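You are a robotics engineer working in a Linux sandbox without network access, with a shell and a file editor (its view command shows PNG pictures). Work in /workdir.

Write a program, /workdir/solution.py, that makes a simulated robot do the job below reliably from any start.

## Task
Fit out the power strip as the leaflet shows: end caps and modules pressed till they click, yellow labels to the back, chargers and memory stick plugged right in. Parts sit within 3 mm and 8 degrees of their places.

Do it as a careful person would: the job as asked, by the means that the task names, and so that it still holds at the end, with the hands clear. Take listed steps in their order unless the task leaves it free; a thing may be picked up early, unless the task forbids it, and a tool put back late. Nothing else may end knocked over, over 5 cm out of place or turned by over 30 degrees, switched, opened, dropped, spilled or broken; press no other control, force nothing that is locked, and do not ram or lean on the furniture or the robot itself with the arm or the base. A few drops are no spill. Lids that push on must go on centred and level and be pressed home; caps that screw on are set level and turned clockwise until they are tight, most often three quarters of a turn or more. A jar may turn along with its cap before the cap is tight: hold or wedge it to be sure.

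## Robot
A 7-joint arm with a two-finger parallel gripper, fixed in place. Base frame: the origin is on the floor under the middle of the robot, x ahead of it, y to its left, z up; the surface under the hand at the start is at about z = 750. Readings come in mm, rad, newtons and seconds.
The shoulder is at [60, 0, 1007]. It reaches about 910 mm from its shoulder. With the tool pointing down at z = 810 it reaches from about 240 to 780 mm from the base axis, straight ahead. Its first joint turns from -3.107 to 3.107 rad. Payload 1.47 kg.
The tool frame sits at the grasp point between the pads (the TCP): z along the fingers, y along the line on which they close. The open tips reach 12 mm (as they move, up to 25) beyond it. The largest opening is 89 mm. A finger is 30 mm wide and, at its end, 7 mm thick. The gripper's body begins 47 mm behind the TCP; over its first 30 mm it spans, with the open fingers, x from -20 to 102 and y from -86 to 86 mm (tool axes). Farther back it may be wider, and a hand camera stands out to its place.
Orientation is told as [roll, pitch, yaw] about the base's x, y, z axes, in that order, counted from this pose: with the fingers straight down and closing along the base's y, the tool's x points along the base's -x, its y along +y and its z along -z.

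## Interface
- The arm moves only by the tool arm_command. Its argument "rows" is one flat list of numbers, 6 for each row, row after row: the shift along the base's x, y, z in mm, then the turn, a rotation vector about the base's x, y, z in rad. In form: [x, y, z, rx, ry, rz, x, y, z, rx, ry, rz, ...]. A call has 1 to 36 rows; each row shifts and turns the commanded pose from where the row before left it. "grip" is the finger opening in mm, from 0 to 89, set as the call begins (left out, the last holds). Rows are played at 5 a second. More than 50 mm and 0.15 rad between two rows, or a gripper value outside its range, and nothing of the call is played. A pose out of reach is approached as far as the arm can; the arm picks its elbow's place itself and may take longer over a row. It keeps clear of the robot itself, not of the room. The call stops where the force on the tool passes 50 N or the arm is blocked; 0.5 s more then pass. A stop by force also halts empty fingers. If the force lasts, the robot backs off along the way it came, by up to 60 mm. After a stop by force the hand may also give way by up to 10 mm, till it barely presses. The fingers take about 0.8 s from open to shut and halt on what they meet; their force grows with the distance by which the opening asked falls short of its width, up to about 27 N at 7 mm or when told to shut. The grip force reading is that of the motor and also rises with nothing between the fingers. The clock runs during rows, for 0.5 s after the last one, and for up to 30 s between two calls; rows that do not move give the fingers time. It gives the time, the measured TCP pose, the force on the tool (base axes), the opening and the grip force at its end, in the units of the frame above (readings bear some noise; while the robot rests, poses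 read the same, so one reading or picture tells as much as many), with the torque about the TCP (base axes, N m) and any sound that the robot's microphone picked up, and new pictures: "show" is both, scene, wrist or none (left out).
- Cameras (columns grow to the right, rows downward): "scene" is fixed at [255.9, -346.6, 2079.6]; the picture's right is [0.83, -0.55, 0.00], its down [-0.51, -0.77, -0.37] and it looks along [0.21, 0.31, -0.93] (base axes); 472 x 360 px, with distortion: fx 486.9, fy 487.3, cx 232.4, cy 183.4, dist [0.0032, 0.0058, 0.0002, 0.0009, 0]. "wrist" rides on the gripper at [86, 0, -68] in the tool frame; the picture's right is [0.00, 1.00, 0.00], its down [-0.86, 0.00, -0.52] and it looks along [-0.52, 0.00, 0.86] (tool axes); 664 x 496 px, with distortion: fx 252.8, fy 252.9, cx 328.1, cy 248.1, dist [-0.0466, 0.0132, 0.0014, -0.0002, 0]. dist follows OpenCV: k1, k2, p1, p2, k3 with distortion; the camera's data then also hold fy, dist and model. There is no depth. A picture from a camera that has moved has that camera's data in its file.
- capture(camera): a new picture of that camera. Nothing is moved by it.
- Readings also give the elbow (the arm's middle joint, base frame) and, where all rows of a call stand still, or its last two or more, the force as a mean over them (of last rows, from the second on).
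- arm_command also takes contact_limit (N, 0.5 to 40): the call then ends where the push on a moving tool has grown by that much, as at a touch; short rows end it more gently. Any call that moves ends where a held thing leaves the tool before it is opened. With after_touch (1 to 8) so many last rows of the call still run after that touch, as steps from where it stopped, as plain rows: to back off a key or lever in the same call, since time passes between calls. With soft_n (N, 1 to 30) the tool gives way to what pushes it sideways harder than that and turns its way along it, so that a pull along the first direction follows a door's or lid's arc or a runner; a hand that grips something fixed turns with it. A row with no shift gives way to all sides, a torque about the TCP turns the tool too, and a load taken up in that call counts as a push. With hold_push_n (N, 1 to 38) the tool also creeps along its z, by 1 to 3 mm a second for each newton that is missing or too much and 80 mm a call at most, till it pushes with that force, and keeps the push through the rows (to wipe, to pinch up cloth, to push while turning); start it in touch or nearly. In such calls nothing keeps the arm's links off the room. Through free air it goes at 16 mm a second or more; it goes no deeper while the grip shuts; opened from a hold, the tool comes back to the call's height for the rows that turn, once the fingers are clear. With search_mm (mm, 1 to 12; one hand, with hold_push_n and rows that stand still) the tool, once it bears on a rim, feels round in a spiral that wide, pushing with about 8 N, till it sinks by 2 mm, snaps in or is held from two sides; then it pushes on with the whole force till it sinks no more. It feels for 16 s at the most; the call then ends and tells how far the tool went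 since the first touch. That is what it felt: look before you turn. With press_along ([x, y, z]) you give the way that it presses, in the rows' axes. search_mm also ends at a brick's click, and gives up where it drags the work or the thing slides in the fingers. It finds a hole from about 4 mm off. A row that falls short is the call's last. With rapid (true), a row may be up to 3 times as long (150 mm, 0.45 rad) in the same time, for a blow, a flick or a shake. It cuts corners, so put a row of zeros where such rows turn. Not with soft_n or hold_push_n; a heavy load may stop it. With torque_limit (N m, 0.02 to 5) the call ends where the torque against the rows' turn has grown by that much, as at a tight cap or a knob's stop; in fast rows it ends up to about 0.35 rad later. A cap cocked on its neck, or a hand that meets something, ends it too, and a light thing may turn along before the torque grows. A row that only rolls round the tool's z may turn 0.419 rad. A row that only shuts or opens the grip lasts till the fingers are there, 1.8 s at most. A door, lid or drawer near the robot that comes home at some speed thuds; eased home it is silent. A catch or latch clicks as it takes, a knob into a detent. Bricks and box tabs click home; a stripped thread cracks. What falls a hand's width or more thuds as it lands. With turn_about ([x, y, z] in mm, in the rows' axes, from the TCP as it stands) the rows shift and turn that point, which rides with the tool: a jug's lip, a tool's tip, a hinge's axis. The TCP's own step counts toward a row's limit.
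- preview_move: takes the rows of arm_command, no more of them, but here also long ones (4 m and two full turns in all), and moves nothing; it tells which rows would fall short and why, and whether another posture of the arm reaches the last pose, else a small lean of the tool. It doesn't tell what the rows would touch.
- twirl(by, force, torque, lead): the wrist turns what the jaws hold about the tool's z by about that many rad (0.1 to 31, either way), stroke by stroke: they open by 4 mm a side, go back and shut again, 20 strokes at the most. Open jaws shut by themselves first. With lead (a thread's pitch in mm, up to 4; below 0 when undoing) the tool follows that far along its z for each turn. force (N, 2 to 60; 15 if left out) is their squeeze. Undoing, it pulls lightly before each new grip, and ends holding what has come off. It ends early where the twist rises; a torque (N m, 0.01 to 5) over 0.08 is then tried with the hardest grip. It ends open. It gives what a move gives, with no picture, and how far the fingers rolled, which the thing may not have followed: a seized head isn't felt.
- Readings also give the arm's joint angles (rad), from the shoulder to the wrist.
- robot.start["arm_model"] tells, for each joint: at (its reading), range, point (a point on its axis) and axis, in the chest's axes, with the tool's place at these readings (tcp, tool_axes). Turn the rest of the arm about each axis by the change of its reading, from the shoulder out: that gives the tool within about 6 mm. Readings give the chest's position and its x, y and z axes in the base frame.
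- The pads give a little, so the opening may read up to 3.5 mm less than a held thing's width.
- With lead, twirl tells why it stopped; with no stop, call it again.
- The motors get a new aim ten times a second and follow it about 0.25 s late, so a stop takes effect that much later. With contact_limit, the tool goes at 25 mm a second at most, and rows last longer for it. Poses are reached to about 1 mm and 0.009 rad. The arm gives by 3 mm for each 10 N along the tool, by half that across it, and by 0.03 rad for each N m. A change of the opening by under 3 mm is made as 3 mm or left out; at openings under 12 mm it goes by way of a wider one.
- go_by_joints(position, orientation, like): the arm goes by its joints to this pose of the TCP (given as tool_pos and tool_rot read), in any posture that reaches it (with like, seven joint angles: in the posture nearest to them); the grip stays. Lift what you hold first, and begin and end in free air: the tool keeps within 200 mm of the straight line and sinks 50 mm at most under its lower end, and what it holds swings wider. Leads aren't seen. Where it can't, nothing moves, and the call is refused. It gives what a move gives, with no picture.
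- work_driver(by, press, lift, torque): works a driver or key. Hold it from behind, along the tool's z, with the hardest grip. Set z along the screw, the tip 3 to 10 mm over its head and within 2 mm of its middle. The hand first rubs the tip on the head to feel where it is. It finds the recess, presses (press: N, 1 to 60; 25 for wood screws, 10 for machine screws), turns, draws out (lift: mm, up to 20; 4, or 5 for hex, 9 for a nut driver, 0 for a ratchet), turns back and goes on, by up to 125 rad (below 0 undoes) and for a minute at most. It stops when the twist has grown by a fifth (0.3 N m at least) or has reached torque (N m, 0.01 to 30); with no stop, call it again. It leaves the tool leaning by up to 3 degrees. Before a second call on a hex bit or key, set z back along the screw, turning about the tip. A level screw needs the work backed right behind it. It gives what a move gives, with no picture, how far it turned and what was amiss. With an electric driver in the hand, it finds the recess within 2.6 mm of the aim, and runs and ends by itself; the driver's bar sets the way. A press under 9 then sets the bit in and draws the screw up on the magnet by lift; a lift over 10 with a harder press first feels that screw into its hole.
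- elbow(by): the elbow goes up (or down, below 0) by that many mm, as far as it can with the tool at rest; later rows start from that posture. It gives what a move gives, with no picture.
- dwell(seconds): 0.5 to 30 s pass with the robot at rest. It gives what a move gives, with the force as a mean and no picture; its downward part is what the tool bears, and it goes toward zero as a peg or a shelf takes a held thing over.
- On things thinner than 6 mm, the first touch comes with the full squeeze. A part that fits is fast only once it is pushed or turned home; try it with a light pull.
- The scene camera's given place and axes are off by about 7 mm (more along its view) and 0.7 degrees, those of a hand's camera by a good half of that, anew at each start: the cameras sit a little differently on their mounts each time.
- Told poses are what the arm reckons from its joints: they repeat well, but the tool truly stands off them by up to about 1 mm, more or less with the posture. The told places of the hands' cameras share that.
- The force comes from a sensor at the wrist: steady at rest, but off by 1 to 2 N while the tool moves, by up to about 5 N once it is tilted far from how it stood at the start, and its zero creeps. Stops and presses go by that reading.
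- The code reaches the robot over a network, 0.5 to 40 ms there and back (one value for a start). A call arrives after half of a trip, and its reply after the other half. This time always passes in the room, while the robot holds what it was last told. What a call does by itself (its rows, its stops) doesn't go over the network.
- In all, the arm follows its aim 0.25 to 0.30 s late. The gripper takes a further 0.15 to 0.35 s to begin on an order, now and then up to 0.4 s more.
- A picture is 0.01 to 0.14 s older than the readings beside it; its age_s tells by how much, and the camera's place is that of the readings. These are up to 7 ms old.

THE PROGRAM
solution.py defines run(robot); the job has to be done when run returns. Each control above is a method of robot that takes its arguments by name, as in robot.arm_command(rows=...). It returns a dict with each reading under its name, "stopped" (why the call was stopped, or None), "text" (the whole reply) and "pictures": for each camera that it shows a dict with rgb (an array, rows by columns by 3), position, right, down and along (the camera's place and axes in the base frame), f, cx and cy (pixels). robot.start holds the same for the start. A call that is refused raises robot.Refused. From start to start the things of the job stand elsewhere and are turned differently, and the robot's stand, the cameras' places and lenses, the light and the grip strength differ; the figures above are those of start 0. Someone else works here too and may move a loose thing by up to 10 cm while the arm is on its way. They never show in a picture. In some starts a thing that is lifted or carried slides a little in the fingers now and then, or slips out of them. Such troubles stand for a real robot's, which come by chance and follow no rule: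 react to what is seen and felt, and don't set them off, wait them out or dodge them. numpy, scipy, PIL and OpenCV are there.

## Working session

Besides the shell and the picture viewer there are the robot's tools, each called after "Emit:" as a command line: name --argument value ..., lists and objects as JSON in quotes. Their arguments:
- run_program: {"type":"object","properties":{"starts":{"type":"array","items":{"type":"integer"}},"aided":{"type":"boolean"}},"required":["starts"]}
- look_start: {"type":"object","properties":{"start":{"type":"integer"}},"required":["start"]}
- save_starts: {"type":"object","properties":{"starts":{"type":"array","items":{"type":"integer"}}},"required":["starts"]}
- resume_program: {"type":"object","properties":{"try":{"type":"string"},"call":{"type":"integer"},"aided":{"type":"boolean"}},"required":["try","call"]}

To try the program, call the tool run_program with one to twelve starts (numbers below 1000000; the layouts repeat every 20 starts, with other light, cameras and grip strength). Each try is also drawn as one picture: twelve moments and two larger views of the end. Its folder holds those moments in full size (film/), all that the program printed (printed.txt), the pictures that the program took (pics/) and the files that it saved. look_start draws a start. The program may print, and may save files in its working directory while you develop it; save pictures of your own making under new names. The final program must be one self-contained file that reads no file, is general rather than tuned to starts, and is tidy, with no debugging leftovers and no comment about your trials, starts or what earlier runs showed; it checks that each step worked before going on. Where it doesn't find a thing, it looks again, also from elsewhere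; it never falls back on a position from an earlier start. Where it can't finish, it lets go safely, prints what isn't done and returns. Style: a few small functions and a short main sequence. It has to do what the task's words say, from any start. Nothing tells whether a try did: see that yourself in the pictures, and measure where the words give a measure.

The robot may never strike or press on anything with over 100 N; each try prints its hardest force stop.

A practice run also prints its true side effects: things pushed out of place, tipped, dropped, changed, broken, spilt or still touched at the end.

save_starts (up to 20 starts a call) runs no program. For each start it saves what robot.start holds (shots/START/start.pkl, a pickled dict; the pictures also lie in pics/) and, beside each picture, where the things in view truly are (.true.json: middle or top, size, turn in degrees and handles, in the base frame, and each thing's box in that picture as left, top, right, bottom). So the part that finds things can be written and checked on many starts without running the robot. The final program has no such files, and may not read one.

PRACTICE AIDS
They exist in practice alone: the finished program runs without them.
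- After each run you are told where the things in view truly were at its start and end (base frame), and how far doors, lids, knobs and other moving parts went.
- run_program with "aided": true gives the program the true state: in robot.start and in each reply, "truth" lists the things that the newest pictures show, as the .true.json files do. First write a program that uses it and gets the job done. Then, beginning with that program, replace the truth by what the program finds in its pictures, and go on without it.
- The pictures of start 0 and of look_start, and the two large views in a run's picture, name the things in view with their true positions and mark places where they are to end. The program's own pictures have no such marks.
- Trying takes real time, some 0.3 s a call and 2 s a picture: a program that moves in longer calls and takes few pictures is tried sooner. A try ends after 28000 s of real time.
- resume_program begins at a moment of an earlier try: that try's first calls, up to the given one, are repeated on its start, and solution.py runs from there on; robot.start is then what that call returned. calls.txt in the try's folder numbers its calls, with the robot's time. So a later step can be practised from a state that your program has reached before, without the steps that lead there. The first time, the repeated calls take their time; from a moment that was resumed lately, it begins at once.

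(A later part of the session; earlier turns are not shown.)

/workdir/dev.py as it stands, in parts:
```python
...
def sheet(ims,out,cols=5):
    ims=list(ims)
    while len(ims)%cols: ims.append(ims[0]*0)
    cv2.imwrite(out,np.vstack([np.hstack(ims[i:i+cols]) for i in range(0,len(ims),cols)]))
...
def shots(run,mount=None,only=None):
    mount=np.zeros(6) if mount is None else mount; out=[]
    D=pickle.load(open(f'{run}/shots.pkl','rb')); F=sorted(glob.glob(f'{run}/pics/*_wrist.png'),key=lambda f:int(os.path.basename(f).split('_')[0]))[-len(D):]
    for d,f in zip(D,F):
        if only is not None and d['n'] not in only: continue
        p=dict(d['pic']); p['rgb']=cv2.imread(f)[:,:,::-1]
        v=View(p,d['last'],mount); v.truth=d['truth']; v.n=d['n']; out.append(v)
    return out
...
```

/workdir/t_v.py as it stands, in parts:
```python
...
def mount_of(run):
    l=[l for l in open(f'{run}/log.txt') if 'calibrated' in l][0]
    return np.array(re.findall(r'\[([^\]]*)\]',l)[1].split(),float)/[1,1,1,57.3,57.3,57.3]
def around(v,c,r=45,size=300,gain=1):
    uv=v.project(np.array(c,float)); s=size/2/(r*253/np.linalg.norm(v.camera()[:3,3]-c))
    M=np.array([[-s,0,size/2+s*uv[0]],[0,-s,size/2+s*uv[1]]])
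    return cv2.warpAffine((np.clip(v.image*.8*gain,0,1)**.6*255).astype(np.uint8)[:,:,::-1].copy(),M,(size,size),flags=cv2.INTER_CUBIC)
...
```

```bash
cd /workdir; cat src/f_plan.py src/g_steps.py src/z_dev.py x_drop.py build.py lg.sh
```

```text
# ---------------------------------------------------------------- choosing a grasp

SLACK = 10      # how much wider than a part the fingers open


@dataclass
class Grasp:
    tool: np.ndarray    # the tool's pose in the part's frame
    width: float
    cost: float


@cache
def hand_points(width):
    """Points throughout the hand, in the tool frame, as its fingers open from this width by SLACK."""
    fingers = [np.vstack([a.corners, b.corners]) for a, b in zip(finger_blocks(width), finger_blocks(width + SLACK))]
    body = [[(-20, -86, -77), (102, 86, -47)], [(-50, -50, -250), (50, 50, -77)]]
    points = []
    for corners, spacing in [(box, 6) for box in fingers] + list(zip(body, (13, 35))):
        ends = zip(np.min(corners, axis=0), np.max(corners, axis=0))
        points += product(*(np.linspace(low, high, int((high - low) / spacing) + 2) for low, high in ends))
    return np.array(points)


def side_of(solid, axes):
    """A solid's width along the tool's y, and the tool's x and z of each square mm of its side."""
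    low, high = solid.corners.min(0), solid.corners.max(0)
    side = product(*([(a + b) / 2] if abs(across) > 0.5 else np.arange(a + 0.5, b)
                     for a, b, across in zip(low, high, axes[:3, 1])))
    x, _, z = (np.array(list(side)) @ axes[:3, :3]).T
    return round(abs(axes[:3, 1]) @ (high - low)), x, z


@cache
def grasps(shape):
    """Ways to pinch a part's head, or a stout foot: best across y, else across x, at worst from end to end.

    Much pad on the part, near its middle, costs least.
    """
    found, stout = [], np.ptp(shape.solids[1].corners, axis=0).min() > 10
    spins = [(0, Z * 0), (0, Z * PI), (1, Z * PI / 2), (1, -Z * PI / 2), (3, X * PI / 2), (3, -X * PI / 2)]
    for (base_cost, spin), lean in product(spins, np.radians(range(-180, 180, 10))):
        axes, endwise = turn(spin) @ turn(Y * lean) @ DOWNWARD, spin[0] != 0
        sides = [side_of(solid, axes) for solid in shape.solids[:1 + (stout and not endwise)]]
        middle, extent = shape.middle @ axes[:3, :3], shape.corners @ axes[:3, :3]
        for (width, x, z), depth, offset in product(sides, (6, 9, 13, 16, 20, 25), range(-18, 19, 3)):
            centre, tip = x.mean() + offset, z.min() - 0.5 + depth
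            area = np.sum((abs(x - centre) < 14.5) & (z < tip))
            if endwise:
                width, fits = round(np.ptp(extent[:, 1])), abs(offset) < 13 and tip > middle[2] + 1
            else:
                fits = x is sides[0][1] or not np.any((abs(sides[0][1] - centre) < 18) & (sides[0][2] < tip + 3))
            if fits and area > 30 and tip - extent[:, 2].min() < 55:
                cost = base_cost + 0.015 * abs(centre - middle[0]) - 0.7 * np.log(min(area, 350)) + 0.005 * depth
                found.append(Grasp(axes @ shift([centre, middle[1], tip - tip_reach(width)]), width, cost))
    return found


def pose_cost(tool, width, relief, most_lean, sunk=0):
    """What speaks against holding the hand like this; infinite if it can't be done."""
    lean = np.arccos(np.clip(-tool[2, 2], -1, 1))
    if lean > most_lean or abs(tool[2, 1]) > 0.25 or not reachable(tool):
        return np.inf
    room = relief.room(tool, hand_points(width))
    outreach = np.linalg.norm((place(tool, -150 * Z) - SHOULDER)[:2])
    return (1.5 * lean + 3 * (lean > 1.1) + 0.05 * wrist_twist(tool) + 0.004 * max(0, outreach - 650)
            + np.select([room < 0.5 - sunk, room < 0.5], [np.inf, 0.8], 0))


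def goals(bench, part):
    """Where a part may go next, best first: a pose, whether it is the seat, and how far the hand may lean."""
    upright = part.pose[2, 2] > 0.9
    if part.plug and (upright or part.staged):
        yield from ((bench.seat(part) @ turn(Z * spin), True, 0.8) for spin in (0, PI))
    elif upright:
        yield bench.seat(part), True, 0.2
    if upright and part.plug:
        return
    rest = part.shape.nearest_rest(part.pose)
    head = rest[:3, 2] if abs(rest[2, 2]) < 0.5 else max(rest[:3, 0], -rest[:3, 0], key=lambda way: -way @ part.middle)
    rest = turn(Z * (PI - np.arctan2(head[1], head[0]))) @ rest
    places = [shift(spot) @ turn(Z * (bearing(spot) + askew))
              for spot, askew in product(bench.work_spots(part)[:10], (0, 0.6, -0.6))]
    if part.staged and part.pose[2, 2] < (-0.9 if part.plug else 0.9):
        tipped = part.shape.nearest_rest(turn(Y * PI / 2) @ rest)
        yield from ((spot @ tipped, False, 0.8) for spot in places)
    yield from ((spot @ rest, False, 0.6) for spot in places)


def plan(bench, part):
    """A grasp that suits both the part as it lies and its next goal; the goal; whether that is its seat."""
    floor = min(place(part.pose, part.shape.corners)[:, 2].min() + 0.5, TABLE + 5)
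    table, around = bench.relief(TABLE + 1, 2, part), bench.relief(floor, 3 + 2 * (part.bumps % 3), part)
    picks = []
    for grasp in grasps(part.shape):
        tool = part.pose @ grasp.tool
        cost = grasp.cost + pose_cost(tool, grasp.width, around, 1.25 if part.staged else 0.55)
        if cost < np.inf:
            may_meet_tray = not part.staged and place(tool, hand_points(grasp.width))[:, 2].min() < TABLE + 12
            picks.append((cost + 0.5 * may_meet_tray, grasp))
    for goal, is_seat, most_lean in goals(bench, part):
        sunk = part.mouth - part.seat - 8 if is_seat else 0
        cost, grasp = min(((cost + pose_cost(goal @ grasp.tool, grasp.width, table, most_lean, sunk), grasp)
                           for cost, grasp in picks), key=first, default=(np.inf, None))
        if cost < np.inf:
            return grasp, goal, is_seat
    raise Trouble('there is no way to take hold of it')


# ---------------------------------------------------------------- the steps

def lane(bench, start, goal):
    """Corners of a way along the strip's near side, if the straight way leads far over the strip."""
    line = np.linspace(start[:3, 3], goal[:3, 3], 50)
    if bench.on_strip(line).mean() * np.linalg.norm(line[-1] - line[0]) < 50:
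        return []
    ends = place(inverse(bench.strip), [line[0], line[-1], SHOULDER])
    return [place(bench.strip, [np.clip(end[0], -210, 210), 95 * np.sign(ends[2, 1]), 0]) for end in ends[:2]]


def travel(bench, goal, part=None):
    """Take the hand, and the part that it holds, to a pose, low over all that is on the way."""
    hand, points, corners = bench.hand, hand_points(round(bench.hand.opening)), []
    if part:
        points, corners = np.vstack([points, place(hand.held, part.shape.corners)]), lane(bench, hand.pose, goal)
    relief = bench.relief(TABLE + 48, 25, part)
    height = max(pose[2, 3] - relief.room(pose, points) for pose in waypoints(hand.pose, goal, corners)) + 10
    hand.rise(height)
    hand.move(shift(Z * max(0, height - goal[2, 3])) @ goal, corners)
    if height > goal[2, 3] + 2:
        hand.move(goal, contact_limit=8)


def look_over(bench, part, tool):
    """Look at a part from above a tool pose, with the fingers out of the way."""
    relief = bench.relief(TABLE + 48, 10)
    travel(bench, shift(Z * max(50, 10 - relief.room(tool, hand_points(WIDE_OPEN)))) @ tool)
    if bench.hand.opening < WIDE_OPEN - 3:
        bench.hand.grip(WIDE_OPEN)
    bench.look_for(part)


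def pick(bench, part):
    """Take a part in a grasp that suits its next goal. Returns that goal, and whether it is the seat."""
    hand = bench.hand
    grasp, goal, is_seat = plan(bench, part)
    for _ in range(3):
        expected = part.middle
        look_over(bench, part, part.pose @ grasp.tool)
        grasp, goal, is_seat = plan(bench, part)
        if np.linalg.norm(part.middle - expected) < 10:
            break
    tool = part.pose @ grasp.tool
    LOG('grasp', part.name, 'seat' if is_seat else goal[:3, 3], 'w', grasp.width, 'tcp', grasp.tool[:3, 3], 'z', grasp.tool[:3, 2], 'x', grasp.tool[:3, 0])
    if gap(hand.pose, tool)[1] > 0.3:
        travel(bench, shift(Z * 50) @ tool)
    hand.move(shift(Z * (hand.pose - tool)[2, 3]) @ tool, grip=float(grasp.width + SLACK))
    if hand.nudge((tool - hand.pose)[:3, 3], contact_limit=5):
        hand.nudge(2 * Z)
    if hand.pose[2, 3] > tool[2, 3] + 6:
        part.bumps += 1
        raise Trouble('the fingers met something beside it')
    part.earlier = bench.views
    hand.grip(0)
    if not -3.5 < hand.opening - grasp.width < 2:
        raise Trouble('the fingers missed it')
    hand.held = shift((tool - hand.pose)[:3, 3] @ tool[:3, :3] * [1, 0, 1]) @ inverse(grasp.tool)
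    if is_seat:
        twin = inverse(goal) @ bench.seat(part)
        part.pose, hand.held = part.pose @ twin, hand.held @ twin
    hand.nudge(25 * Z, contact_limit=25)
    return goal, is_seat


def measure_grip(hand, part, swivels=(0,)):
    """See how the part sits in the fingers, as it may slide and swivel there. Returns the view."""
    view, found = hand.look(), []
    leeway = np.kron(np.eye(2), view.tool[:3, :3]) @ np.diag([1, 0.5, 3, 0.005, 0.02 if part.plug else 0.04, 0.005])
    for swivel, slide in product(swivels, (0, 3, 6, 9)):
        guess = nudged(view.tool @ hand.held, np.r_[-Z * slide, view.tool[:3, 1] * swivel], place(view.tool, 18 * Z))
        pose = fit(part.shape, guess, [view], leeway, (4, 3, 2, 2))
        found.append((likeness(part.shape, pose, view) - 0.01 * slide - 0.5 * abs(swivel), pose))
    score, pose = max(found, key=first)
    LOG('held', part.name, score, ERR(part, pose), 'moved', (inverse(view.tool) @ pose - hand.held)[:3, 3], np.degrees(rotation_of(inverse(view.tool) @ pose @ inverse(hand.held))))
    if score > 0.25:
        hand.held = inverse(view.tool) @ pose
    view.mask_hand(Solid(place(hand.held, part.shape.corners)))
    return view


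def bring(bench, part, pose):
    travel(bench, pose @ inverse(bench.hand.held), part)


def let_go(hand, part):
    part.pose, hand.held = hand.pose @ hand.held, None
    hand.grip(hand.opening + SLACK)
    hand.nudge(45 * Z)


def set_down(bench, part, pose):
    """Set the held part on the table or a tray, or a plug back into its holder."""
    hand, into_holder = bench.hand, part.plug and pose[2, 2] > 0.9
    bring(bench, part, shift(35 * Z) @ pose)
    measure_grip(hand, part)
    hand.move(shift(Z * (28 if into_holder else 8)) @ pose @ inverse(hand.held), contact_limit=8)
    if into_holder:
        hand.feel_in(9, 5)
    else:
        hand.nudge(-16 * Z, contact_limit=3)
        hand.ease()
    let_go(hand, part)


def line_up(bench, part, swivels):
    """Hold the part a little over its mouth, by sight."""
    hand = bench.hand
    for _ in range(3):
        bring(bench, part, bench.seat(part, 68))
        bench.track_strip(measure_grip(hand, part, swivels))
        if np.linalg.norm((hand.pose @ hand.held - bench.seat(part))[:2, 3]) < 8:
            break
    for height in (66, part.mouth + 9):
        hand.move(bench.seat(part, height) @ inverse(hand.held), contact_limit=8)


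def held_height(bench):
    return (bench.hand.pose @ bench.hand.held - bench.strip)[2, 3]


def room_below(bench, part):
    """How far the hand can sink before the fingers meet the strip."""
    return bench.relief(TABLE, 1, part).room(bench.hand.pose, hand_points(round(bench.hand.opening)))


def insert(bench, part):
    """Lead the held part into its place, press it as far as the fingers can follow, and let go."""
    hand = bench.hand
    for attempt in range(4):
        line_up(bench, part, (0, 0.12, -0.12) if attempt else (0,))
        clicks = hand.clicks
        hand.nudge(-Z * min(room_below(bench, part), part.mouth + 8 - part.seat), contact_limit=5)
        if held_height(bench) > part.mouth - 5:
            hand.feel_in(14, 3 + attempt)
        if hand.clicks == clicks and held_height(bench) < part.mouth - 2 and room_below(bench, part) > 2:
            hand.push(min(room_below(bench, part) + 2, held_height(bench) - part.seat + 6))
        part.pressed = hand.clicks > clicks
        LOG('inserted', part.name, part.pressed, 'over seat', held_height(bench) - part.seat, 'room', room_below(bench, part))
        if part.pressed or held_height(bench) < part.mouth - 8:
            return let_go(hand, part)
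        hand.nudge(15 * Z)
    raise Trouble("it won't go in")


def press_home(bench, part):
    """Press on the part with the fingertips, to either side of its middle."""
    hand, corners = bench.hand, part.shape.solids[0].corners
    opening, top = max(0, np.ptp(corners[:, 0]) - 17), corners[:, 2].max()
    tool = min((bench.seat(part) @ shift(Z * (top + tip_reach(opening))) @ turn(Z * spin) @ DOWNWARD
                for spin in (PI / 2, -PI / 2)), key=wrist_twist)
    above = (part.pose - bench.seat(part))[2, 3] + 8
    travel(bench, shift(Z * (above + 20)) @ tool)
    hand.grip(opening)
    hand.move(shift(Z * above) @ tool, contact_limit=8)
    clicks = hand.clicks
    hand.push(above + 5)
    part.pressed = hand.clicks > clicks or abs((hand.pose - tool)[2, 3]) < 2.5
    LOG('pressed', part.name, hand.clicks > clicks, 'over seat', (hand.pose - tool)[2, 3])
    part.pose = shift(Z * (hand.pose - tool)[2, 3]) @ bench.seat(part)
    hand.nudge(45 * Z)


def check_place(bench, part):
    """Look at a part that was just put into the strip."""
    bench.hand.grip(WIDE_OPEN)
    view, shape = bench.hand.look(), bench.in_sight(part, part.pose)
    guesses = [part.pose, bench.seat(part), bench.seat(part, part.seat + 4)]
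    score, part.pose = max((sighting(shape, guess, view, SEATED) for guess in guesses), key=first)
    LOG('check', part.name, score, (inverse(bench.seat(part)) @ part.pose)[:3, 3], ERR(part, part.pose))
    if score < 0.3:
        raise Trouble('it is not seen in its place')


def advance(bench, part):
    """Do the next thing for a part."""
    if part.pose is None:
        raise Trouble("it can't be found")
    if bench.in_mouth(part, part.pose):
        press_home(bench, part)
        return check_place(bench, part)
    part.pressed = False
    bench.hand.unwind()
    goal, is_seat = pick(bench, part)
    if is_seat:
        insert(bench, part)
        return check_place(bench, part)
    set_down(bench, part, goal)
    part.staged = True


def free_hand(bench, part):
    """After trouble: put back what is still held, and open the fingers."""
    hand = bench.hand
    hand.ease()
    if hand.held is not None:
        hand.unwind()
        set_down(bench, part, part.pose)
    elif 5 < hand.opening < WIDE_OPEN - 3:
        hand.grip(hand.opening + 6)


def fit_part(bench, part):
    """Work on a part till it is home. After any trouble, look everything over again."""
    lost = bench.strip is None
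    for _ in range(20):
        try:
            if lost:
                free_hand(bench, part)
                bench.survey()
                lost = False
            advance(bench, part)
            if part.pressed and bench.in_mouth(part, part.pose):
                return bench.add_to_strip(part)
        except Trouble as trouble:
            print(f'{part.name}: {trouble}; looking again')
            LOG('TROUBLE', trouble)
            lost = True
    raise Trouble(f'the {part.name} is not home after many tries')


def withdraw(hand):
    """Let go of anything still held, once it rests on something, and get clear."""
    if hand.held is not None:
        hand.held = None
        hand.nudge(Z * (TABLE - hand.pose[2, 3]), contact_limit=3)
        hand.grip(hand.opening + SLACK)
    hand.rise(1000)


def run(robot):
    bench = Bench(Hand(robot))
    try:
        for part in bench.parts:
            fit_part(bench, part)
        print('The strip is fitted out.')
    except (Trouble, robot.Refused) as trouble:
        print(f'Stopped: {trouble}. Not done:', ', '.join(part.name for part in bench.loose))
    with suppress(Trouble, robot.Refused):
        withdraw(bench.hand)
import pickle, time
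np.set_printoptions(suppress=True, precision=2, linewidth=170)
LIMIT=[900,4]; LINES=[]; SHOTS=[]; ROBOT=[None]
class Spy:
    def __init__(s, robot): s.r=robot; s.start=robot.start; s.Refused=robot.Refused; s.n=0; s.last=robot.start; s.truth={}; s.tag=''
    def __getattr__(s, name):
        def call(**kw):
            if s.last.get('time_s',0)>LIMIT[0] or sum('TROUBLE' in l for l in LINES)>LIMIT[1]: raise RuntimeError('dev limit')
            s.n+=1; r=getattr(s.r,name)(**kw)
            if name=='capture':
                SHOTS.append(dict(n=s.n,last={k:v for k,v in s.last.items() if k not in('pictures','truth')},truth=r.get('truth'),pic={k:v for k,v in r['pictures']['wrist'].items() if k!='rgb'}))
                s.truth=r.get('truth') or []
            elif 'tool_pos' in r:
                s.last=r
                extra=[l for l in r['text'].split('\n') if l.split(':')[0] not in ('time_s','tool_pos','tool_rot','wrist_force','moment','opening','grip_force','joint angles','elbow','chest position','chest axes') and not l.startswith(('joints allow','mean'))]
                LINES.append(f"   #{s.n} t{r['time_s']:.0f} p{r['tool_pos']} r{r['tool_rot']} F{r['wrist_force']} op {r['opening']} { {k:v for k,v in kw.items() if k!='rows'} or ''} {[e[:150].replace('the force on the tool changed by as much as was asked','TOUCH').split('; the commanded')[0] for e in extra] or ''}")
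            return r
        return call
def LOG(*a):
    LINES.append(f'@{ROBOT[0].n} '+' '.join(str(round(float(x),2)) if isinstance(x,(float,np.floating)) else str(x) for x in a))
def ERR(part,pose):
    name='end cap' if 'cap' in part.name else part.name
    ts=[t for t in ROBOT[0].truth if t['name']==name]
    c=place(pose,part.shape.middle); y=np.degrees(np.arctan2(-pose[0,1],pose[1,1])); tl=np.degrees(np.arccos(np.clip(pose[2,2],-1,1)))
    if not ts: return f'at {c.round(1)} yaw {y:.0f} tilt {tl:.0f}'
    t=min(ts,key=lambda t:np.linalg.norm(c-t['centre']))
    return f"at {c.round(1)} yaw {y:.0f} tilt {tl:.0f} ERR {(c-t['centre']).round(1)} dyaw {(y-t['yaw']+180)%360-180:.1f} ttilt {t['tilt']}"
def main_dev(robot,f):
    spy=ROBOT[0]=Spy(robot)
    try: f(spy)
    except Exception:
        import traceback; print(traceback.format_exc()[-(60 if 'dev limit' in traceback.format_exc()[-30:] else 900):])
    finally:
        open('log.txt','w').write('\n'.join(LINES)); pickle.dump(SHOTS,open('shots.pkl','wb'))
_run=globals().get('run')
def run(robot): main_dev(robot,_run)
# dev: let parts fall on purpose, to see how they come to lie and whether the program gets them back
LIMIT[:]=[globals().get('TLIM',1100),99]
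DROP=dict(armed=False,rng=None,extra=[],modes=(.3,.5,.2),views=False,p=.7)
_line_up=line_up; _relief=Bench.relief
def tr(part):
    name='end cap' if 'cap' in part.name else part.name
    ts=[t for t in ROBOT[0].truth if t['name']==name]
    return min(ts,key=lambda t:np.linalg.norm(np.array(t['centre'])[:2]-DROP['at'][:2])) if ts else None
def line_up(bench,part,swivels):
    if not DROP['armed']: return _line_up(bench,part,swivels)
    DROP['armed']=False; rng=DROP['rng']; hand=bench.hand; mode=rng.choice(['hover','approach','tray'],p=DROP['modes'])
    near=np.sign(place(inverse(bench.strip),SHOULDER)[1]); step=np.zeros(3)
    if mode=='hover': bring(bench,part,bench.seat(part,68))
    elif mode=='approach':
        off=np.array([rng.uniform(-25,25),near*rng.uniform(25,110),0]); bring(bench,part,bench.seat(part,68)@shift(off)); step=-bench.strip[:3,:3]@off*min(1,60/np.linalg.norm(off))
    else:
        hand.nudge(35*Z); step=unit((bench.seat(part)-hand.pose)[:3,3]*[1,1,0])*rng.uniform(0,110)
    op=hand.opening; hand.held=None
    hand.play([np.r_[step/3,0,0,0]]*3+[np.zeros(6)]*2,grip=float(op+6))
    DROP['at']=hand.pose[:3,3]; hand.rise(950); hand.grip(89); back=hand.pose
    c=DROP['at']*[1,1,0]+[0,0,780]
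    for k,(yw,pt) in enumerate(((1,.1),(.6,.25),(1.4,.25))[:3 if DROP['views'] else 1]):
        try: hand.look_from(camera_at(c+place(turn(Z*yw*PI),[-60,0,250 if k==0 else 190]),yw*PI,pt))
        except Trouble: continue
        t=tr(part)
        if t and k==0: c=np.array(t['centre'],float)
    t=tr(part); DROP['t']=t; hand.move(back)
    LOG('DROPPED',part.name,mode,'|',t and (place(inverse(bench.strip),t['centre'])-[part.along,0,0]).round(0),'tilt',t and t['tilt'],'dyaw',t and round((t['yaw']-np.degrees(rotation_of(bench.strip)[2])+180)%360-180))
    raise Trouble('it slipped out of the fingers')
def relief2(self,floor,margin,without=None):
    things=[(self.strip_shape,self.strip)]+[(p.shape,p.pose) for p in self.loose if p.pose is not None and p is not without]
    return Relief([s.moved(T) for sh,T in things for s in sh.solids]+DROP['extra'],floor,margin)
Bench.relief=relief2
def drop_all(bench,seed):
    rng=DROP['rng']=np.random.default_rng(seed); skip=set(); first_drop=DROP.get('first',rng.choice([0,0,2,5,8,9]))
    for i,part in enumerate(list(bench.loose)):
        if skip: break
        DROP['armed']=i>=first_drop and rng.random()<DROP['p']; n=0; lost=False
        for _ in range(20):
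            try:
                if lost: free_hand(bench,part); bench.survey(); lost=False
                advance(bench,part)
                if part.pressed and bench.in_mouth(part,part.pose): bench.add_to_strip(part); LOG('HOME',part.name); break
            except Trouble as e:
                LOG('TROUBLE',part.name,e); lost=True; n+=1
                if n>=4: break
        if part not in bench.fitted:
            LOG('GAVE UP',part.name); skip.add(part.along); t=DROP.get('t')
            try: free_hand(bench,part)
            except Trouble: pass
            bench.parts.remove(part)
            if t: c=np.array(t['centre']); DROP['extra'].append(Solid(c+np.array(list(product((-30,30),(-30,30),(-25,28))))))
def _collect(robot):
    bench=Bench(Hand(robot)); free_hand(bench,None); bench.survey()
    drop_all(bench,int(abs(robot.start['pictures']['wrist']['rgb'].sum())))
_run=_collect
import glob,sys
final=len(sys.argv)>1 and sys.argv[1]=='final'
fs=sorted(glob.glob('/workdir/src/[a-y]_*.py'))
s=''.join(open(f).read() for f in fs)
if final: s=''.join(l for l in s.splitlines(True) if not l.strip().startswith('LOG('))
else: s+='\n\n'+open('/workdir/src/z_dev.py').read()+''.join('\n'+open(f).read() for f in sys.argv[1:])
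open('/workdir/solution.py','w').write(s.rstrip()+'\n'); compile(s,'s','exec'); print(s.count('\n'),'lines')
#!/bin/bash
# lg.sh RUN FROM TO [all] : log lines between calls
awk -v a=$2 -v b=$3 -v all=$4 '{m=$1; gsub(/[@#]/,"",m); if(m+0>=a && m+0<=b && (all!="" || $1 ~ /^@/)) print}' runs/$1/log.txt | sed 's/ module//; s/  */ /g; s/stopped in row//; s/contact_limit/cl/' | cut -c1-${W:-170}
```

```bash
cd /workdir; for s in 12 14 15 16 18 19 60 64 65 68 69 71; do echo "== $s: $(ls runs/015_start$s | tr '\n' ' ') pics=$(ls runs/015_start$s/pics 2>/dev/null | wc -l)"; cat runs/015_start$s/printed.txt 2>/dev/null | tail -3 | cut -c1-200; done; cat /sys/fs/cgroup/memory.max /sys/fs/cgroup/memory.peak /sys/fs/cgroup/memory.events 2>/dev/null; dmesg 2>/dev/null | tail -5
```

```text
== 12: calls.txt film film.png log.txt pics printed.txt shots.pkl solution.py  pics=190
    ^^^^^^^^^^^^^^^^^^^^^^^^^^^^^^^
RuntimeError: dev limit

== 14: pics printed.txt solution.py  pics=106
== 15: pics printed.txt solution.py  pics=148
== 16: pics printed.txt solution.py  pics=56
== 18: calls.txt film film.png log.txt pics printed.txt shots.pkl solution.py  pics=178
    ^^^^^^^^^^^^^^^^^^^^^^^^^^^^^^^
RuntimeError: dev limit

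== 19: calls.txt film film.png pics printed.txt solution.py  pics=80
== 60: calls.txt film film.png log.txt pics printed.txt shots.pkl solution.py  pics=190
    ^^^^^^^^^^^^^^^^^^^^^^^^^^^^^^^
RuntimeError: dev limit

== 64: calls.txt film film.png log.txt pics printed.txt shots.pkl solution.py  pics=186
== 65: pics printed.txt solution.py  pics=88
== 68: pics printed.txt solution.py  pics=84
== 69: calls.txt film film.png log.txt pics printed.txt shots.pkl solution.py  pics=166
    ^^^^^^^^^^^^^^^^^^^^^^^^^^^^^^^
RuntimeError: dev limit

== 71: calls.txt film film.png pics printed.txt solution.py  pics=108
```

```bash
cd /workdir; for s in 12 18 60 64 69; do echo "== $s"; grep -h 'DROPPED\|TROUBLE\|GAVE\|HOME' runs/015_start$s/log.txt | cut -c1-130; done; cat dev.py t_drop.py
```

```text
== 12
@44 HOME left end cap
@61 HOME right end cap
@83 HOME switch module
@88 TROUBLE white socket module the fingers met something beside it
@131 HOME white socket module
@158 HOME orange socket module
@186 HOME usb module
@200 DROPPED network module approach | [  28. -137.   21.] tilt 85 dyaw -3
@200 TROUBLE network module it slipped out of the fingers
@277 HOME network module
@323 DROPPED video module approach | [ -8. 118.  10.] tilt 85 dyaw -153
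@323 TROUBLE video module it slipped out of the fingers
@402 HOME video module
@416 DROPPED blank module approach | [  -5. -133.   21.] tilt 85 dyaw -10
@416 TROUBLE blank module it slipped out of the fingers
== 18
@40 HOME left end cap
@57 HOME right end cap
@80 HOME switch module
@101 HOME white socket module
@124 HOME orange socket module
@138 DROPPED usb module approach | [   1. -145.   23.] tilt 85 dyaw -4
@138 TROUBLE usb module it slipped out of the fingers
@163 TROUBLE usb module it slipped out of the fingers
@242 HOME usb module
@279 HOME network module
@293 DROPPED video module approach | [ 13. -18.  62.] tilt 0 dyaw 0
@293 TROUBLE video module it slipped out of the fingers
@338 HOME video module
@352 DROPPED blank module approach | [  9. -66.  23.] tilt 85 dyaw -6
@352 TROUBLE blank module it slipped out of the fingers
@446 HOME blank module
== 60
@45 HOME left end cap
@62 HOME right end cap
@85 HOME switch module
@106 HOME white socket module
@120 DROPPED orange socket module hover | [-1. -0. 35.] tilt 0 dyaw -1
@120 TROUBLE orange socket module it slipped out of the fingers
@151 HOME orange socket module
@165 DROPPED usb module approach | [ 17. -22.  62.] tilt 0 dyaw 6
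@165 TROUBLE usb module it slipped out of the fingers
@210 HOME usb module
@224 DROPPED network module approach | [ -17. -160.   11.] tilt 85 dyaw 74
@224 TROUBLE network module it slipped out of the fingers
@306 HOME network module
@353 DROPPED video module approach | [  24. -175.   20.] tilt 180 dyaw 67
@353 TROUBLE video module it slipped out of the fingers
@448 HOME video module
@461 DROPPED blank module tray | [-519.  -20.   29.] tilt 169 dyaw -23
@461 TROUBLE blank module it slipped out of the fingers
== 64
@43 HOME left end cap
@61 HOME right end cap
@82 HOME switch module
@96 DROPPED white socket module approach | [  13. -134.   21.] tilt 180 dyaw -5
@96 TROUBLE white socket module it slipped out of the fingers
@183 HOME white socket module
@196 DROPPED orange socket module tray | [-375.  152.   27.] tilt 85 dyaw -10
@196 TROUBLE orange socket module it slipped out of the fingers
@269 HOME orange socket module
@314 HOME usb module
@343 HOME network module
@348 TROUBLE video module the fingers met something beside it
@373 TROUBLE video module the fingers met something beside it
@398 TROUBLE video module the fingers met something beside it
@423 TROUBLE video module the fingers met something beside it
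@423 GAVE UP video module
== 69
@40 HOME left end cap
@60 HOME right end cap
@81 HOME switch module
@104 HOME white socket module
@126 HOME orange socket module
@153 HOME usb module
@179 HOME network module
@239 HOME video module
@253 DROPPED blank module approach | [  -3. -158.   20.] tilt 180 dyaw -31
@253 TROUBLE blank module it slipped out of the fingers
@356 HOME blank module
@379 HOME white charger
@394 DROPPED black charger hover | [ 0. 10. 84.] tilt 16 dyaw 0
@394 TROUBLE black charger it slipped out of the fingers
@418 TROUBLE black charger it is not where it was
@437 TROUBLE black charger there is no way to take hold of it
import numpy as np, pickle, glob, os, cv2, sys, time
np.set_printoptions(suppress=True,precision=2,linewidth=170,legacy="1.25")
src=''.join(open(f).read() for f in sorted(glob.glob('/workdir/src/[a-y]_*.py')))
exec(compile(src,'src','exec'))
STARTS=[20,21,22,24,25,28,29,31,32,35,36,38]
def raw(run,n): return pickle.load(open(f'{run}/{n}.pkl','rb'))
def mkview(run,n,mount):
    d=raw(run,n); v=View(d['pictures']['wrist'],d['last'],mount); v.truth=d.get('truth'); v.name=n; return v
def tpose(t):
    """pose from truth; lying ones assume roll about local y"""
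    H=t['size'][2]; T=shift(t['centre'])@turn(Z*np.radians(t['yaw']))
    if t['tilt']>45: T=T@turn(Y*np.radians(t['tilt']))
    return T@shift([0,0,-H/2])
def yaw(T): return np.degrees(np.arctan2(-T[0,1],T[1,1]))
def crop(v,shape,T,size=300,pad=14,masked=False):
    uv=v.project(place(T,shape.corners)); c=(uv.min(0)+uv.max(0))/2; r=(uv.max(0)-uv.min(0)).max()/2+pad; s=size/2/r
    M=np.array([[s,0,size/2-s*c[0]],[0,s,size/2-s*c[1]]])
    im=cv2.warpAffine((np.clip(v.image*.8,0,1)**.6*255).astype(np.uint8)[:,:,::-1].copy(),M,(size,size),flags=cv2.INTER_CUBIC)
    m=edge_matches(shape,T,v,2)
    if m:
        for a in v.project(place(T,m[0])): cv2.circle(im,tuple((a*s+M[:,2]).round().astype(int).tolist()),1,(0,0,255),-1)
    return im
def sheet(ims,out,cols=5):
    ims=list(ims)
    while len(ims)%cols: ims.append(ims[0]*0)
    cv2.imwrite(out,np.vstack([np.hstack(ims[i:i+cols]) for i in range(0,len(ims),cols)]))
def diag(v,shape,T,size=600,pad=14,masked=True,aspect=1):
    uv=v.project(place(T,shape.corners)); c=(uv.min(0)+uv.max(0))/2; r=(uv.max(0)-uv.min(0)).max()/2+pad; s=size/2/r
    M=np.array([[s,0,size/2-s*c[0]],[0,s,size/2*aspect-s*c[1]]])
    im=cv2.warpAffine((np.clip(v.image*.8,0,1)**.6*255).astype(np.uint8)[:,:,::-1].copy(),M,(size,int(size*aspect)),flags=cv2.INTER_CUBIC)
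    P=lambda a:tuple((a*s+M[:,2]).round().astype(int).tolist())
    m=edge_matches(shape,T,v,2)
    if m:
        u=v.project(place(T,m[0])); g=ramp(m[3],.01,.04)*ramp(np.linalg.norm(u-m[2],axis=1),1.5,.6)
        for a,q in zip(u,g): cv2.circle(im,P(a),1,(0,255,0) if q>.5 else (0,0,255),-1)
    u=v.project(place(T,shape.spots)); seen=shape.unhidden(shape.spots,place(inverse(T),v.camera()[:3,3])); f=v.tints[(shape.colours,*v.pixel(u))]
    for a,q in zip(u[seen],f[seen]):
        if q<.5: cv2.drawMarker(im,P(a),(255,128,0),cv2.MARKER_TILTED_CROSS,5)
    return im
def shots(run,mount=None,only=None):
    mount=np.zeros(6) if mount is None else mount; out=[]
    D=pickle.load(open(f'{run}/shots.pkl','rb')); F=sorted(glob.glob(f'{run}/pics/*_wrist.png'),key=lambda f:int(os.path.basename(f).split('_')[0]))[-len(D):]
    for d,f in zip(D,F):
        if only is not None and d['n'] not in only: continue
        p=dict(d['pic']); p['rgb']=cv2.imread(f)[:,:,::-1]
        v=View(p,d['last'],mount); v.truth=d['truth']; v.n=d['n']; out.append(v)
    return out
def LOG(*a): print(*a)
def plain(v,s=1): return cv2.resize((np.clip(v.image*.8,0,1)**.6*255).astype(np.uint8)[::-1,::-1,::-1],None,fx=s,fy=s,interpolation=cv2.INTER_AREA if s<1 else cv2.INTER_CUBIC)
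def ERR(part,pose): return ''
class FakeHand:
    def __init__(s,m): s.mount=m
from t_v import *
import dev
def events():
    out=[]
    for run in sorted(glob.glob('runs/013_start*')+glob.glob('runs/01[4-9]_start*')):
        if not os.path.exists(run+'/log.txt'): continue
        L=open(run+'/log.txt').read().split('\n'); home=[]; pos=None
        for l in L:
            m=re.match(r'@(\d+) (calibrated|strip [\d.]+) \[([^\]]*)\]',l)
            if m: pos=np.array(m[3].split(),float)
            m=re.match(r'@(\d+) HOME (.*)',l)
            if m: home.append(m[2].strip())
            m=re.match(r'@(\d+) DROPPED (.*?) +(hover|approach|tray) \| \[([^\]]*)\] tilt (\S+)',l)
            if m: out.append(dict(run=run,n=int(m[1]),name=m[2].strip(),mode=m[3],rel=np.array(m[4].split(),float),tilt=int(m[5]),home=list(home),pos=pos))
    return out
def setup(e):
    m=mount_of(e['run']); V=shots(e['run'],m,range(e['n']-4,e['n']+1)); b=Bench(FakeHand(m)); P={p.name:p for p in b.parts}
    st=[t for v in V for t in v.truth if t['name']=='power strip'][0]
    b.strip=shift([*st['centre'][:2],e['pos'][2]])@turn(Z*np.radians(st['yaw']))
    for h in e['home']: b.add_to_strip(P[h])
    b.strip=fit(b.strip_shape,b.strip,V,SLIDING); b.views=V; p=P[e['name']]
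    for h in e['home']: P[h].pose=b.seat(P[h])
    return b,p,place(b.strip,e['rel']+[p.along,0,0])
if __name__=='__main__':
    E=events(); ims=[]
    for i,e in enumerate(E):
        b,p,c=setup(e); im=around(b.views[-1],c,60,200); cv2.putText(im,f"{i} {e['name'][:7]} {e['tilt']}",(2,14),0,.5,(0,0,255),1); ims.append(im)
    sheet(ims,'v/a.png',7)
```

```bash
cd /workdir; cat t_v.py t_seek.py | head -80; tail -5 runs/015_start19/calls.txt | cut -c1-200; tail -3 runs/015_start71/calls.txt | cut -c1-200; ls -la --time-style=full-iso runs/015_start14/pics | tail -3; for s in 14 15 16 65 68 19 71 12 18 60 64 69; do echo $s $(ls -t --time-style=full-iso -l runs/015_start$s/pics | sed -n 2p | awk '{print $7}') $(stat -c %y runs/015_start$s/solution.py); done
```

```text
from dev import *
import re
def mount_of(run):
    l=[l for l in open(f'{run}/log.txt') if 'calibrated' in l][0]
    return np.array(re.findall(r'\[([^\]]*)\]',l)[1].split(),float)/[1,1,1,57.3,57.3,57.3]
def around(v,c,r=45,size=300,gain=1):
    uv=v.project(np.array(c,float)); s=size/2/(r*253/np.linalg.norm(v.camera()[:3,3]-c))
    M=np.array([[-s,0,size/2+s*uv[0]],[0,-s,size/2+s*uv[1]]])
    return cv2.warpAffine((np.clip(v.image*.8*gain,0,1)**.6*255).astype(np.uint8)[:,:,::-1].copy(),M,(size,size),flags=cv2.INTER_CUBIC)
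def cases(run,kind):
    out=[]
    for l in open(f'{run}/log.txt'):
        m=re.match(rf'@(\d+) {kind} (.*?) ([\d.]+|nan) (?:\[[^\]]*\] )?at \[([^\]]*)\] yaw (\S+) tilt (\S+)',l)
        if m: out.append((int(m[1]),m[2],np.array(m[4].split(),float),float(m[5]),float(m[6])))
    V={v.n:v for v in shots(run,mount_of(run),[o[0] for o in out])}; P={p.name:p for p in leaflet()}; R=[]
    for n,name,c,yw,tl in out:
        v=V[n]; ts=[t for t in v.truth if t['name']==('end cap' if 'cap' in name else name)]
        if ts: R.append((v,P[name],min(ts,key=lambda t:np.linalg.norm(c-t['centre'])),yw))
    return R
def upright(shape,t,yw=None): return shift(t['centre'])@turn(Z*np.radians(t['yaw']))@shift(-shape.middle)
from t_drop import *
def earlier(e):
    ns=[int(re.match(r'@(\d+)',l)[1]) for l in open(e['run']+'/log.txt') if re.match(r'@\d+ strip ',l)]
    n=max(k for k in ns if k<e['n']-6); return shots(e['run'],mount_of(e['run']),range(n-8,n+1))
if __name__=='__main__':
    E=events()
    for i in map(int,sys.argv[1:]):
        e=E[i]; b,p,c=setup(e); t0=time.time(); near=b.views[0].camera()[:3,3]*[1,1,0]+[-60,0,0]
        b.parts=[q for q in b.parts if q in b.fitted or q is p]; p.earlier=earlier(e)
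        R=sorted([b.borne_out(p,g) for g in b.astray(near,p) if b.may_be_at(p,g)],key=first,reverse=True)
        s=f"{i} {p.name[:8]} t{e['tilt']} {time.time()-t0:.0f}s:"; seen=[]
        for sc,g in R:
            m=place(g,p.shape.middle)
            if not b.unclaimed(p,g) or any(g[:3,2]@h[:3,2]>.97 and np.linalg.norm(m-place(h,p.shape.middle))<5 for h in seen): continue
            seen.append(g)
            if len(seen)>3: break
            s+=f" | {sc:.2f} e{np.linalg.norm(m-c):.0f} t{np.degrees(np.arccos(np.clip(g[2,2],-1,1))):.0f}"
        print(s,flush=True)
        if R: pickle.dump(seen[0],open(f'v/seek{i}.pkl','wb'))
137 265.0 s capture
138 268.0 s arm_command
139 268.0 s capture
140 271.0 s arm_command
141 271.0 s capture
234 608.7 s arm_command
235 610.9 s arm_command
236 611.2 s capture
-rw-r--r-- 1 agent agent 402657 1970-01-01 00:00:00.000000000 +0000 340_wrist.png
-rw-r--r-- 1 agent agent    275 1970-01-01 00:00:00.000000000 +0000 342_wrist.json
-rw-r--r-- 1 agent agent 434337 1970-01-01 00:00:00.000000000 +0000 342_wrist.png
14 00:00:00.000000000 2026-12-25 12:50:00.815744934 +0000
15 00:00:00.000000000 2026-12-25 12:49:32.602741584 +0000
16 00:00:00.000000000 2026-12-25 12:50:27.197960787 +0000
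65 00:00:00.000000000 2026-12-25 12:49:57.547661385 +0000
68 00:00:00.000000000 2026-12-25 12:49:57.596342327 +0000
19 00:00:00.000000000 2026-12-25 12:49:29.737458946 +0000
71 00:00:00.000000000 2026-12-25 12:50:00.837687327 +0000
12 00:00:00.000000000 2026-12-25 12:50:23.782810208 +0000
18 00:00:00.000000000 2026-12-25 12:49:30.377623838 +0000
60 00:00:00.000000000 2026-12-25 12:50:27.109972516 +0000
64 00:00:00.000000000 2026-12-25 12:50:27.515493320 +0000
69 00:00:00.000000000 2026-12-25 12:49:34.932233245 +0000
```

```bash
cd /workdir; ./lg.sh 015_start64 343 424 | head -60; ./lg.sh 015_start64 343 349 all
```

```text
@343 check network 0.74 [-0.06 0.41 -0.33] at [ 560.7 -105.5 782.5] yaw -74 tilt 0 ERR [ 0.7 0.5 -1.5] dyaw 0.1 ttilt 1
@343 HOME network
@345 close video 0.91 at [425.8 158.3 758.7] yaw -152 tilt 85 ERR [ 0.8 -0.7 -1.3] dyaw -179.2 ttilt 85
@345 grasp video [393.99 343.89 758.52] w 40 tcp [-20.02 0. 8. ] z [ 1. 0. -0.] x [-0. 0. -1.]
@348 TROUBLE video the fingers met something beside it
@368 strip 0.88 [545.26 -50.92 749.51]
@368 found video 0.93 at [425.9 158.7 759.4] yaw -153 tilt 86 ERR [ 0.9 -0.3 -0.6] dyaw -179.6 ttilt 85
@368 found blank 0.87 at [500.6 290. 772.6] yaw -88 tilt 1 ERR [ 0.6 0. -0.4] dyaw -0.2 ttilt 0
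@368 found memory stick 0.65 at [ 563.1 -457.8 789.6] yaw -103 tilt 0
@368 found black charger 0.6 at [ 585.5 -317.2 789.6] yaw -99 tilt 0 ERR [ 0.5 -0.2 -1.4] dyaw 0.1 ttilt 0
@368 found white charger 0.5 at [ 574.8 -386.2 789.8] yaw -101 tilt 1 ERR [ 0.8 -0.2 -1.2] dyaw -1.5 ttilt 0
@370 close video 0.92 at [425.7 158.4 758.6] yaw -152 tilt 85 ERR [ 0.7 -0.6 -1.4] dyaw -179.2 ttilt 85
@370 grasp video [382.86 406.85 758.52] w 40 tcp [-20.02 0. 8. ] z [ 1. 0. -0.] x [-0. 0. -1.]
@373 TROUBLE video the fingers met something beside it
@393 strip 0.9 [544.82 -51.97 748.86]
@393 found video 0.91 at [426.6 158.9 759.3] yaw 28 tilt 89 ERR [ 1.6 -0.1 -0.7] dyaw 1.0 ttilt 85
@393 found blank 0.78 at [500.5 290.1 772.2] yaw -88 tilt 1 ERR [ 0.5 0.1 -0.8] dyaw -0.0 ttilt 0
@393 found white charger 0.73 at [ 574.8 -387. 789.7] yaw -98 tilt 1 ERR [ 0.8 -1. -1.3] dyaw 1.4 ttilt 0
@393 found black charger 0.71 at [ 586.3 -318.2 789.4] yaw -101 tilt 1 ERR [ 1.3 -1.2 -1.6] dyaw -1.8 ttilt 0
@393 found memory stick 0.56 at [ 563.5 -457.9 790.1] yaw -101 tilt 0
@395 close video 0.89 at [426.3 158.9 759.6] yaw 28 tilt 89 ERR [ 1.3 -0.1 -0.4] dyaw 0.8 ttilt 85
@395 grasp video [382.86 406.85 758.52] w 40 tcp [19.52 -0. 8. ] z [-1. 0. -0.] x [ 0. -0. -1.]
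@398 TROUBLE video the fingers met something beside it
@418 strip 0.85 [545.21 -51.83 748.59]
@418 found video 0.92 at [426.5 158.9 759.4] yaw 28 tilt 89 ERR [ 1.5 -0.1 -0.6] dyaw 0.8 ttilt 85
@418 found blank 0.83 at [500.5 290.2 772. ] yaw -88 tilt 1 ERR [ 0.5 0.2 -1. ] dyaw 0.1 ttilt 0
@418 found black charger 0.69 at [ 586.1 -318.4 789.2] yaw -100 tilt 1 ERR [ 1.1 -1.4 -1.8] dyaw -0.9 ttilt 0
@418 found white charger 0.61 at [ 575.2 -387.7 789.6] yaw -99 tilt 1 ERR [ 1.2 -1.7 -1.4] dyaw -0.5 ttilt 0
@418 found memory stick 0.53 at [ 563.2 -457.3 790.9] yaw -93 tilt 0
@420 close video 0.97 at [426.2 158.7 759.7] yaw 28 tilt 89 ERR [ 1.2 -0.3 -0.3] dyaw 1.0 ttilt 85
@420 grasp video [382.86 406.85 758.52] w 40 tcp [19.52 -0. 8. ] z [-1. 0. -0.] x [ 0. -0. -1.]
@423 TROUBLE video the fingers met something beside it
@423 GAVE UP video
@343 check network 0.74 [-0.06 0.41 -0.33] at [ 560.7 -105.5 782.5] yaw -74 tilt 0 ERR [ 0.7 0.5 -1.5] dyaw 0.1 ttilt 1
@343 HOME network
 #344 t829 p[437.5, 165.5, 829.0] r[0.007, -0.086, -2.655] F[-0.1, -0.1, 0.3] op 88.8 
@345 close video 0.91 at [425.8 158.3 758.7] yaw -152 tilt 85 ERR [ 0.8 -0.7 -1.3] dyaw -179.2 ttilt 85
@345 grasp video [393.99 343.89 758.52] w 40 tcp [-20.02 0. 8. ] z [ 1. 0. -0.] x [-0. 0. -1.]
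 #346 t831 p[437.3, 163.6, 829.1] r[0.007, -0.077, -2.656] F[-0.3, -0.1, 0.1] op 50.1 {'grip': 50.0} 
 #347 t834 p[437.4, 164.5, 784.9] r[0.009, -0.075, -2.658] F[-0.8, -0.1, 2.3] op 50.1 {'cl': 5} [' 3: TOUCH']
 #348 t835 p[437.4, 164.4, 787.3] r[0.007, -0.075, -2.656] F[0.0, 0.2, 0.1] op 50.1 
@348 TROUBLE video the fingers met something beside it
 #349 t837 p[437.4, 164.5, 787.3] r[0.007, -0.075, -2.656] F[0.0, 0.2, 0.1] op 56.1 {'grip': 56.1} 
```

```bash
cd /workdir; export OMP_NUM_THREADS=1 OPENBLAS_NUM_THREADS=1; python - <<'E'
from t_v import *
run='runs/015_start64'; m=mount_of(run)
V=shots(run,m,[345,366,368,364])
print([v.n for v in V]); print([ (t['name'],t['centre'],t['size'],t['yaw']) for t in V[0].truth])
sheet([around(v,[425,159,760],110,500) for v in V],'v/a.png',2)
E
```

```text
[345, 364, 366, 368]
[('power strip', [544.0, -51.0, 771.0], [310.0, 85.0, 42.0], -74.0), ('end cap', [508.0, 75.0, 781.0], [26.0, 58.0, 45.0], -74.0), ('switch module', [519.0, 38.0, 784.0], [45.0, 45.0, 39.0], -74.0), ('white socket module', [531.0, -6.0, 784.0], [45.0, 45.0, 39.0], -74.0), ('orange socket module', [544.0, -50.0, 784.0], [45.0, 45.0, 39.0], -74.0), ('usb module', [554.0, -83.0, 784.0], [22.0, 45.0, 39.0], -74.0), ('network module', [560.0, -106.0, 784.0], [22.0, 45.0, 39.0], -74.0), ('video module', [425.0, 159.0, 760.0], [22.0, 45.0, 39.0], 27.0), ('blank module', [500.0, 290.0, 773.0], [22.0, 45.0, 39.0], -88.0), ('white charger', [574.0, -386.0, 791.0], [36.0, 20.0, 69.0], -99.0), ('black charger', [585.0, -317.0, 791.0], [36.0, 20.0, 69.0], -99.0), ('parts tray', [565.0, 265.0, 755.0], [240.0, 220.0, 11.0], -90.0), ('leaflet', [797.0, 66.0, 883.0], [420.0, 193.0, 265.0], -93.0)]
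```

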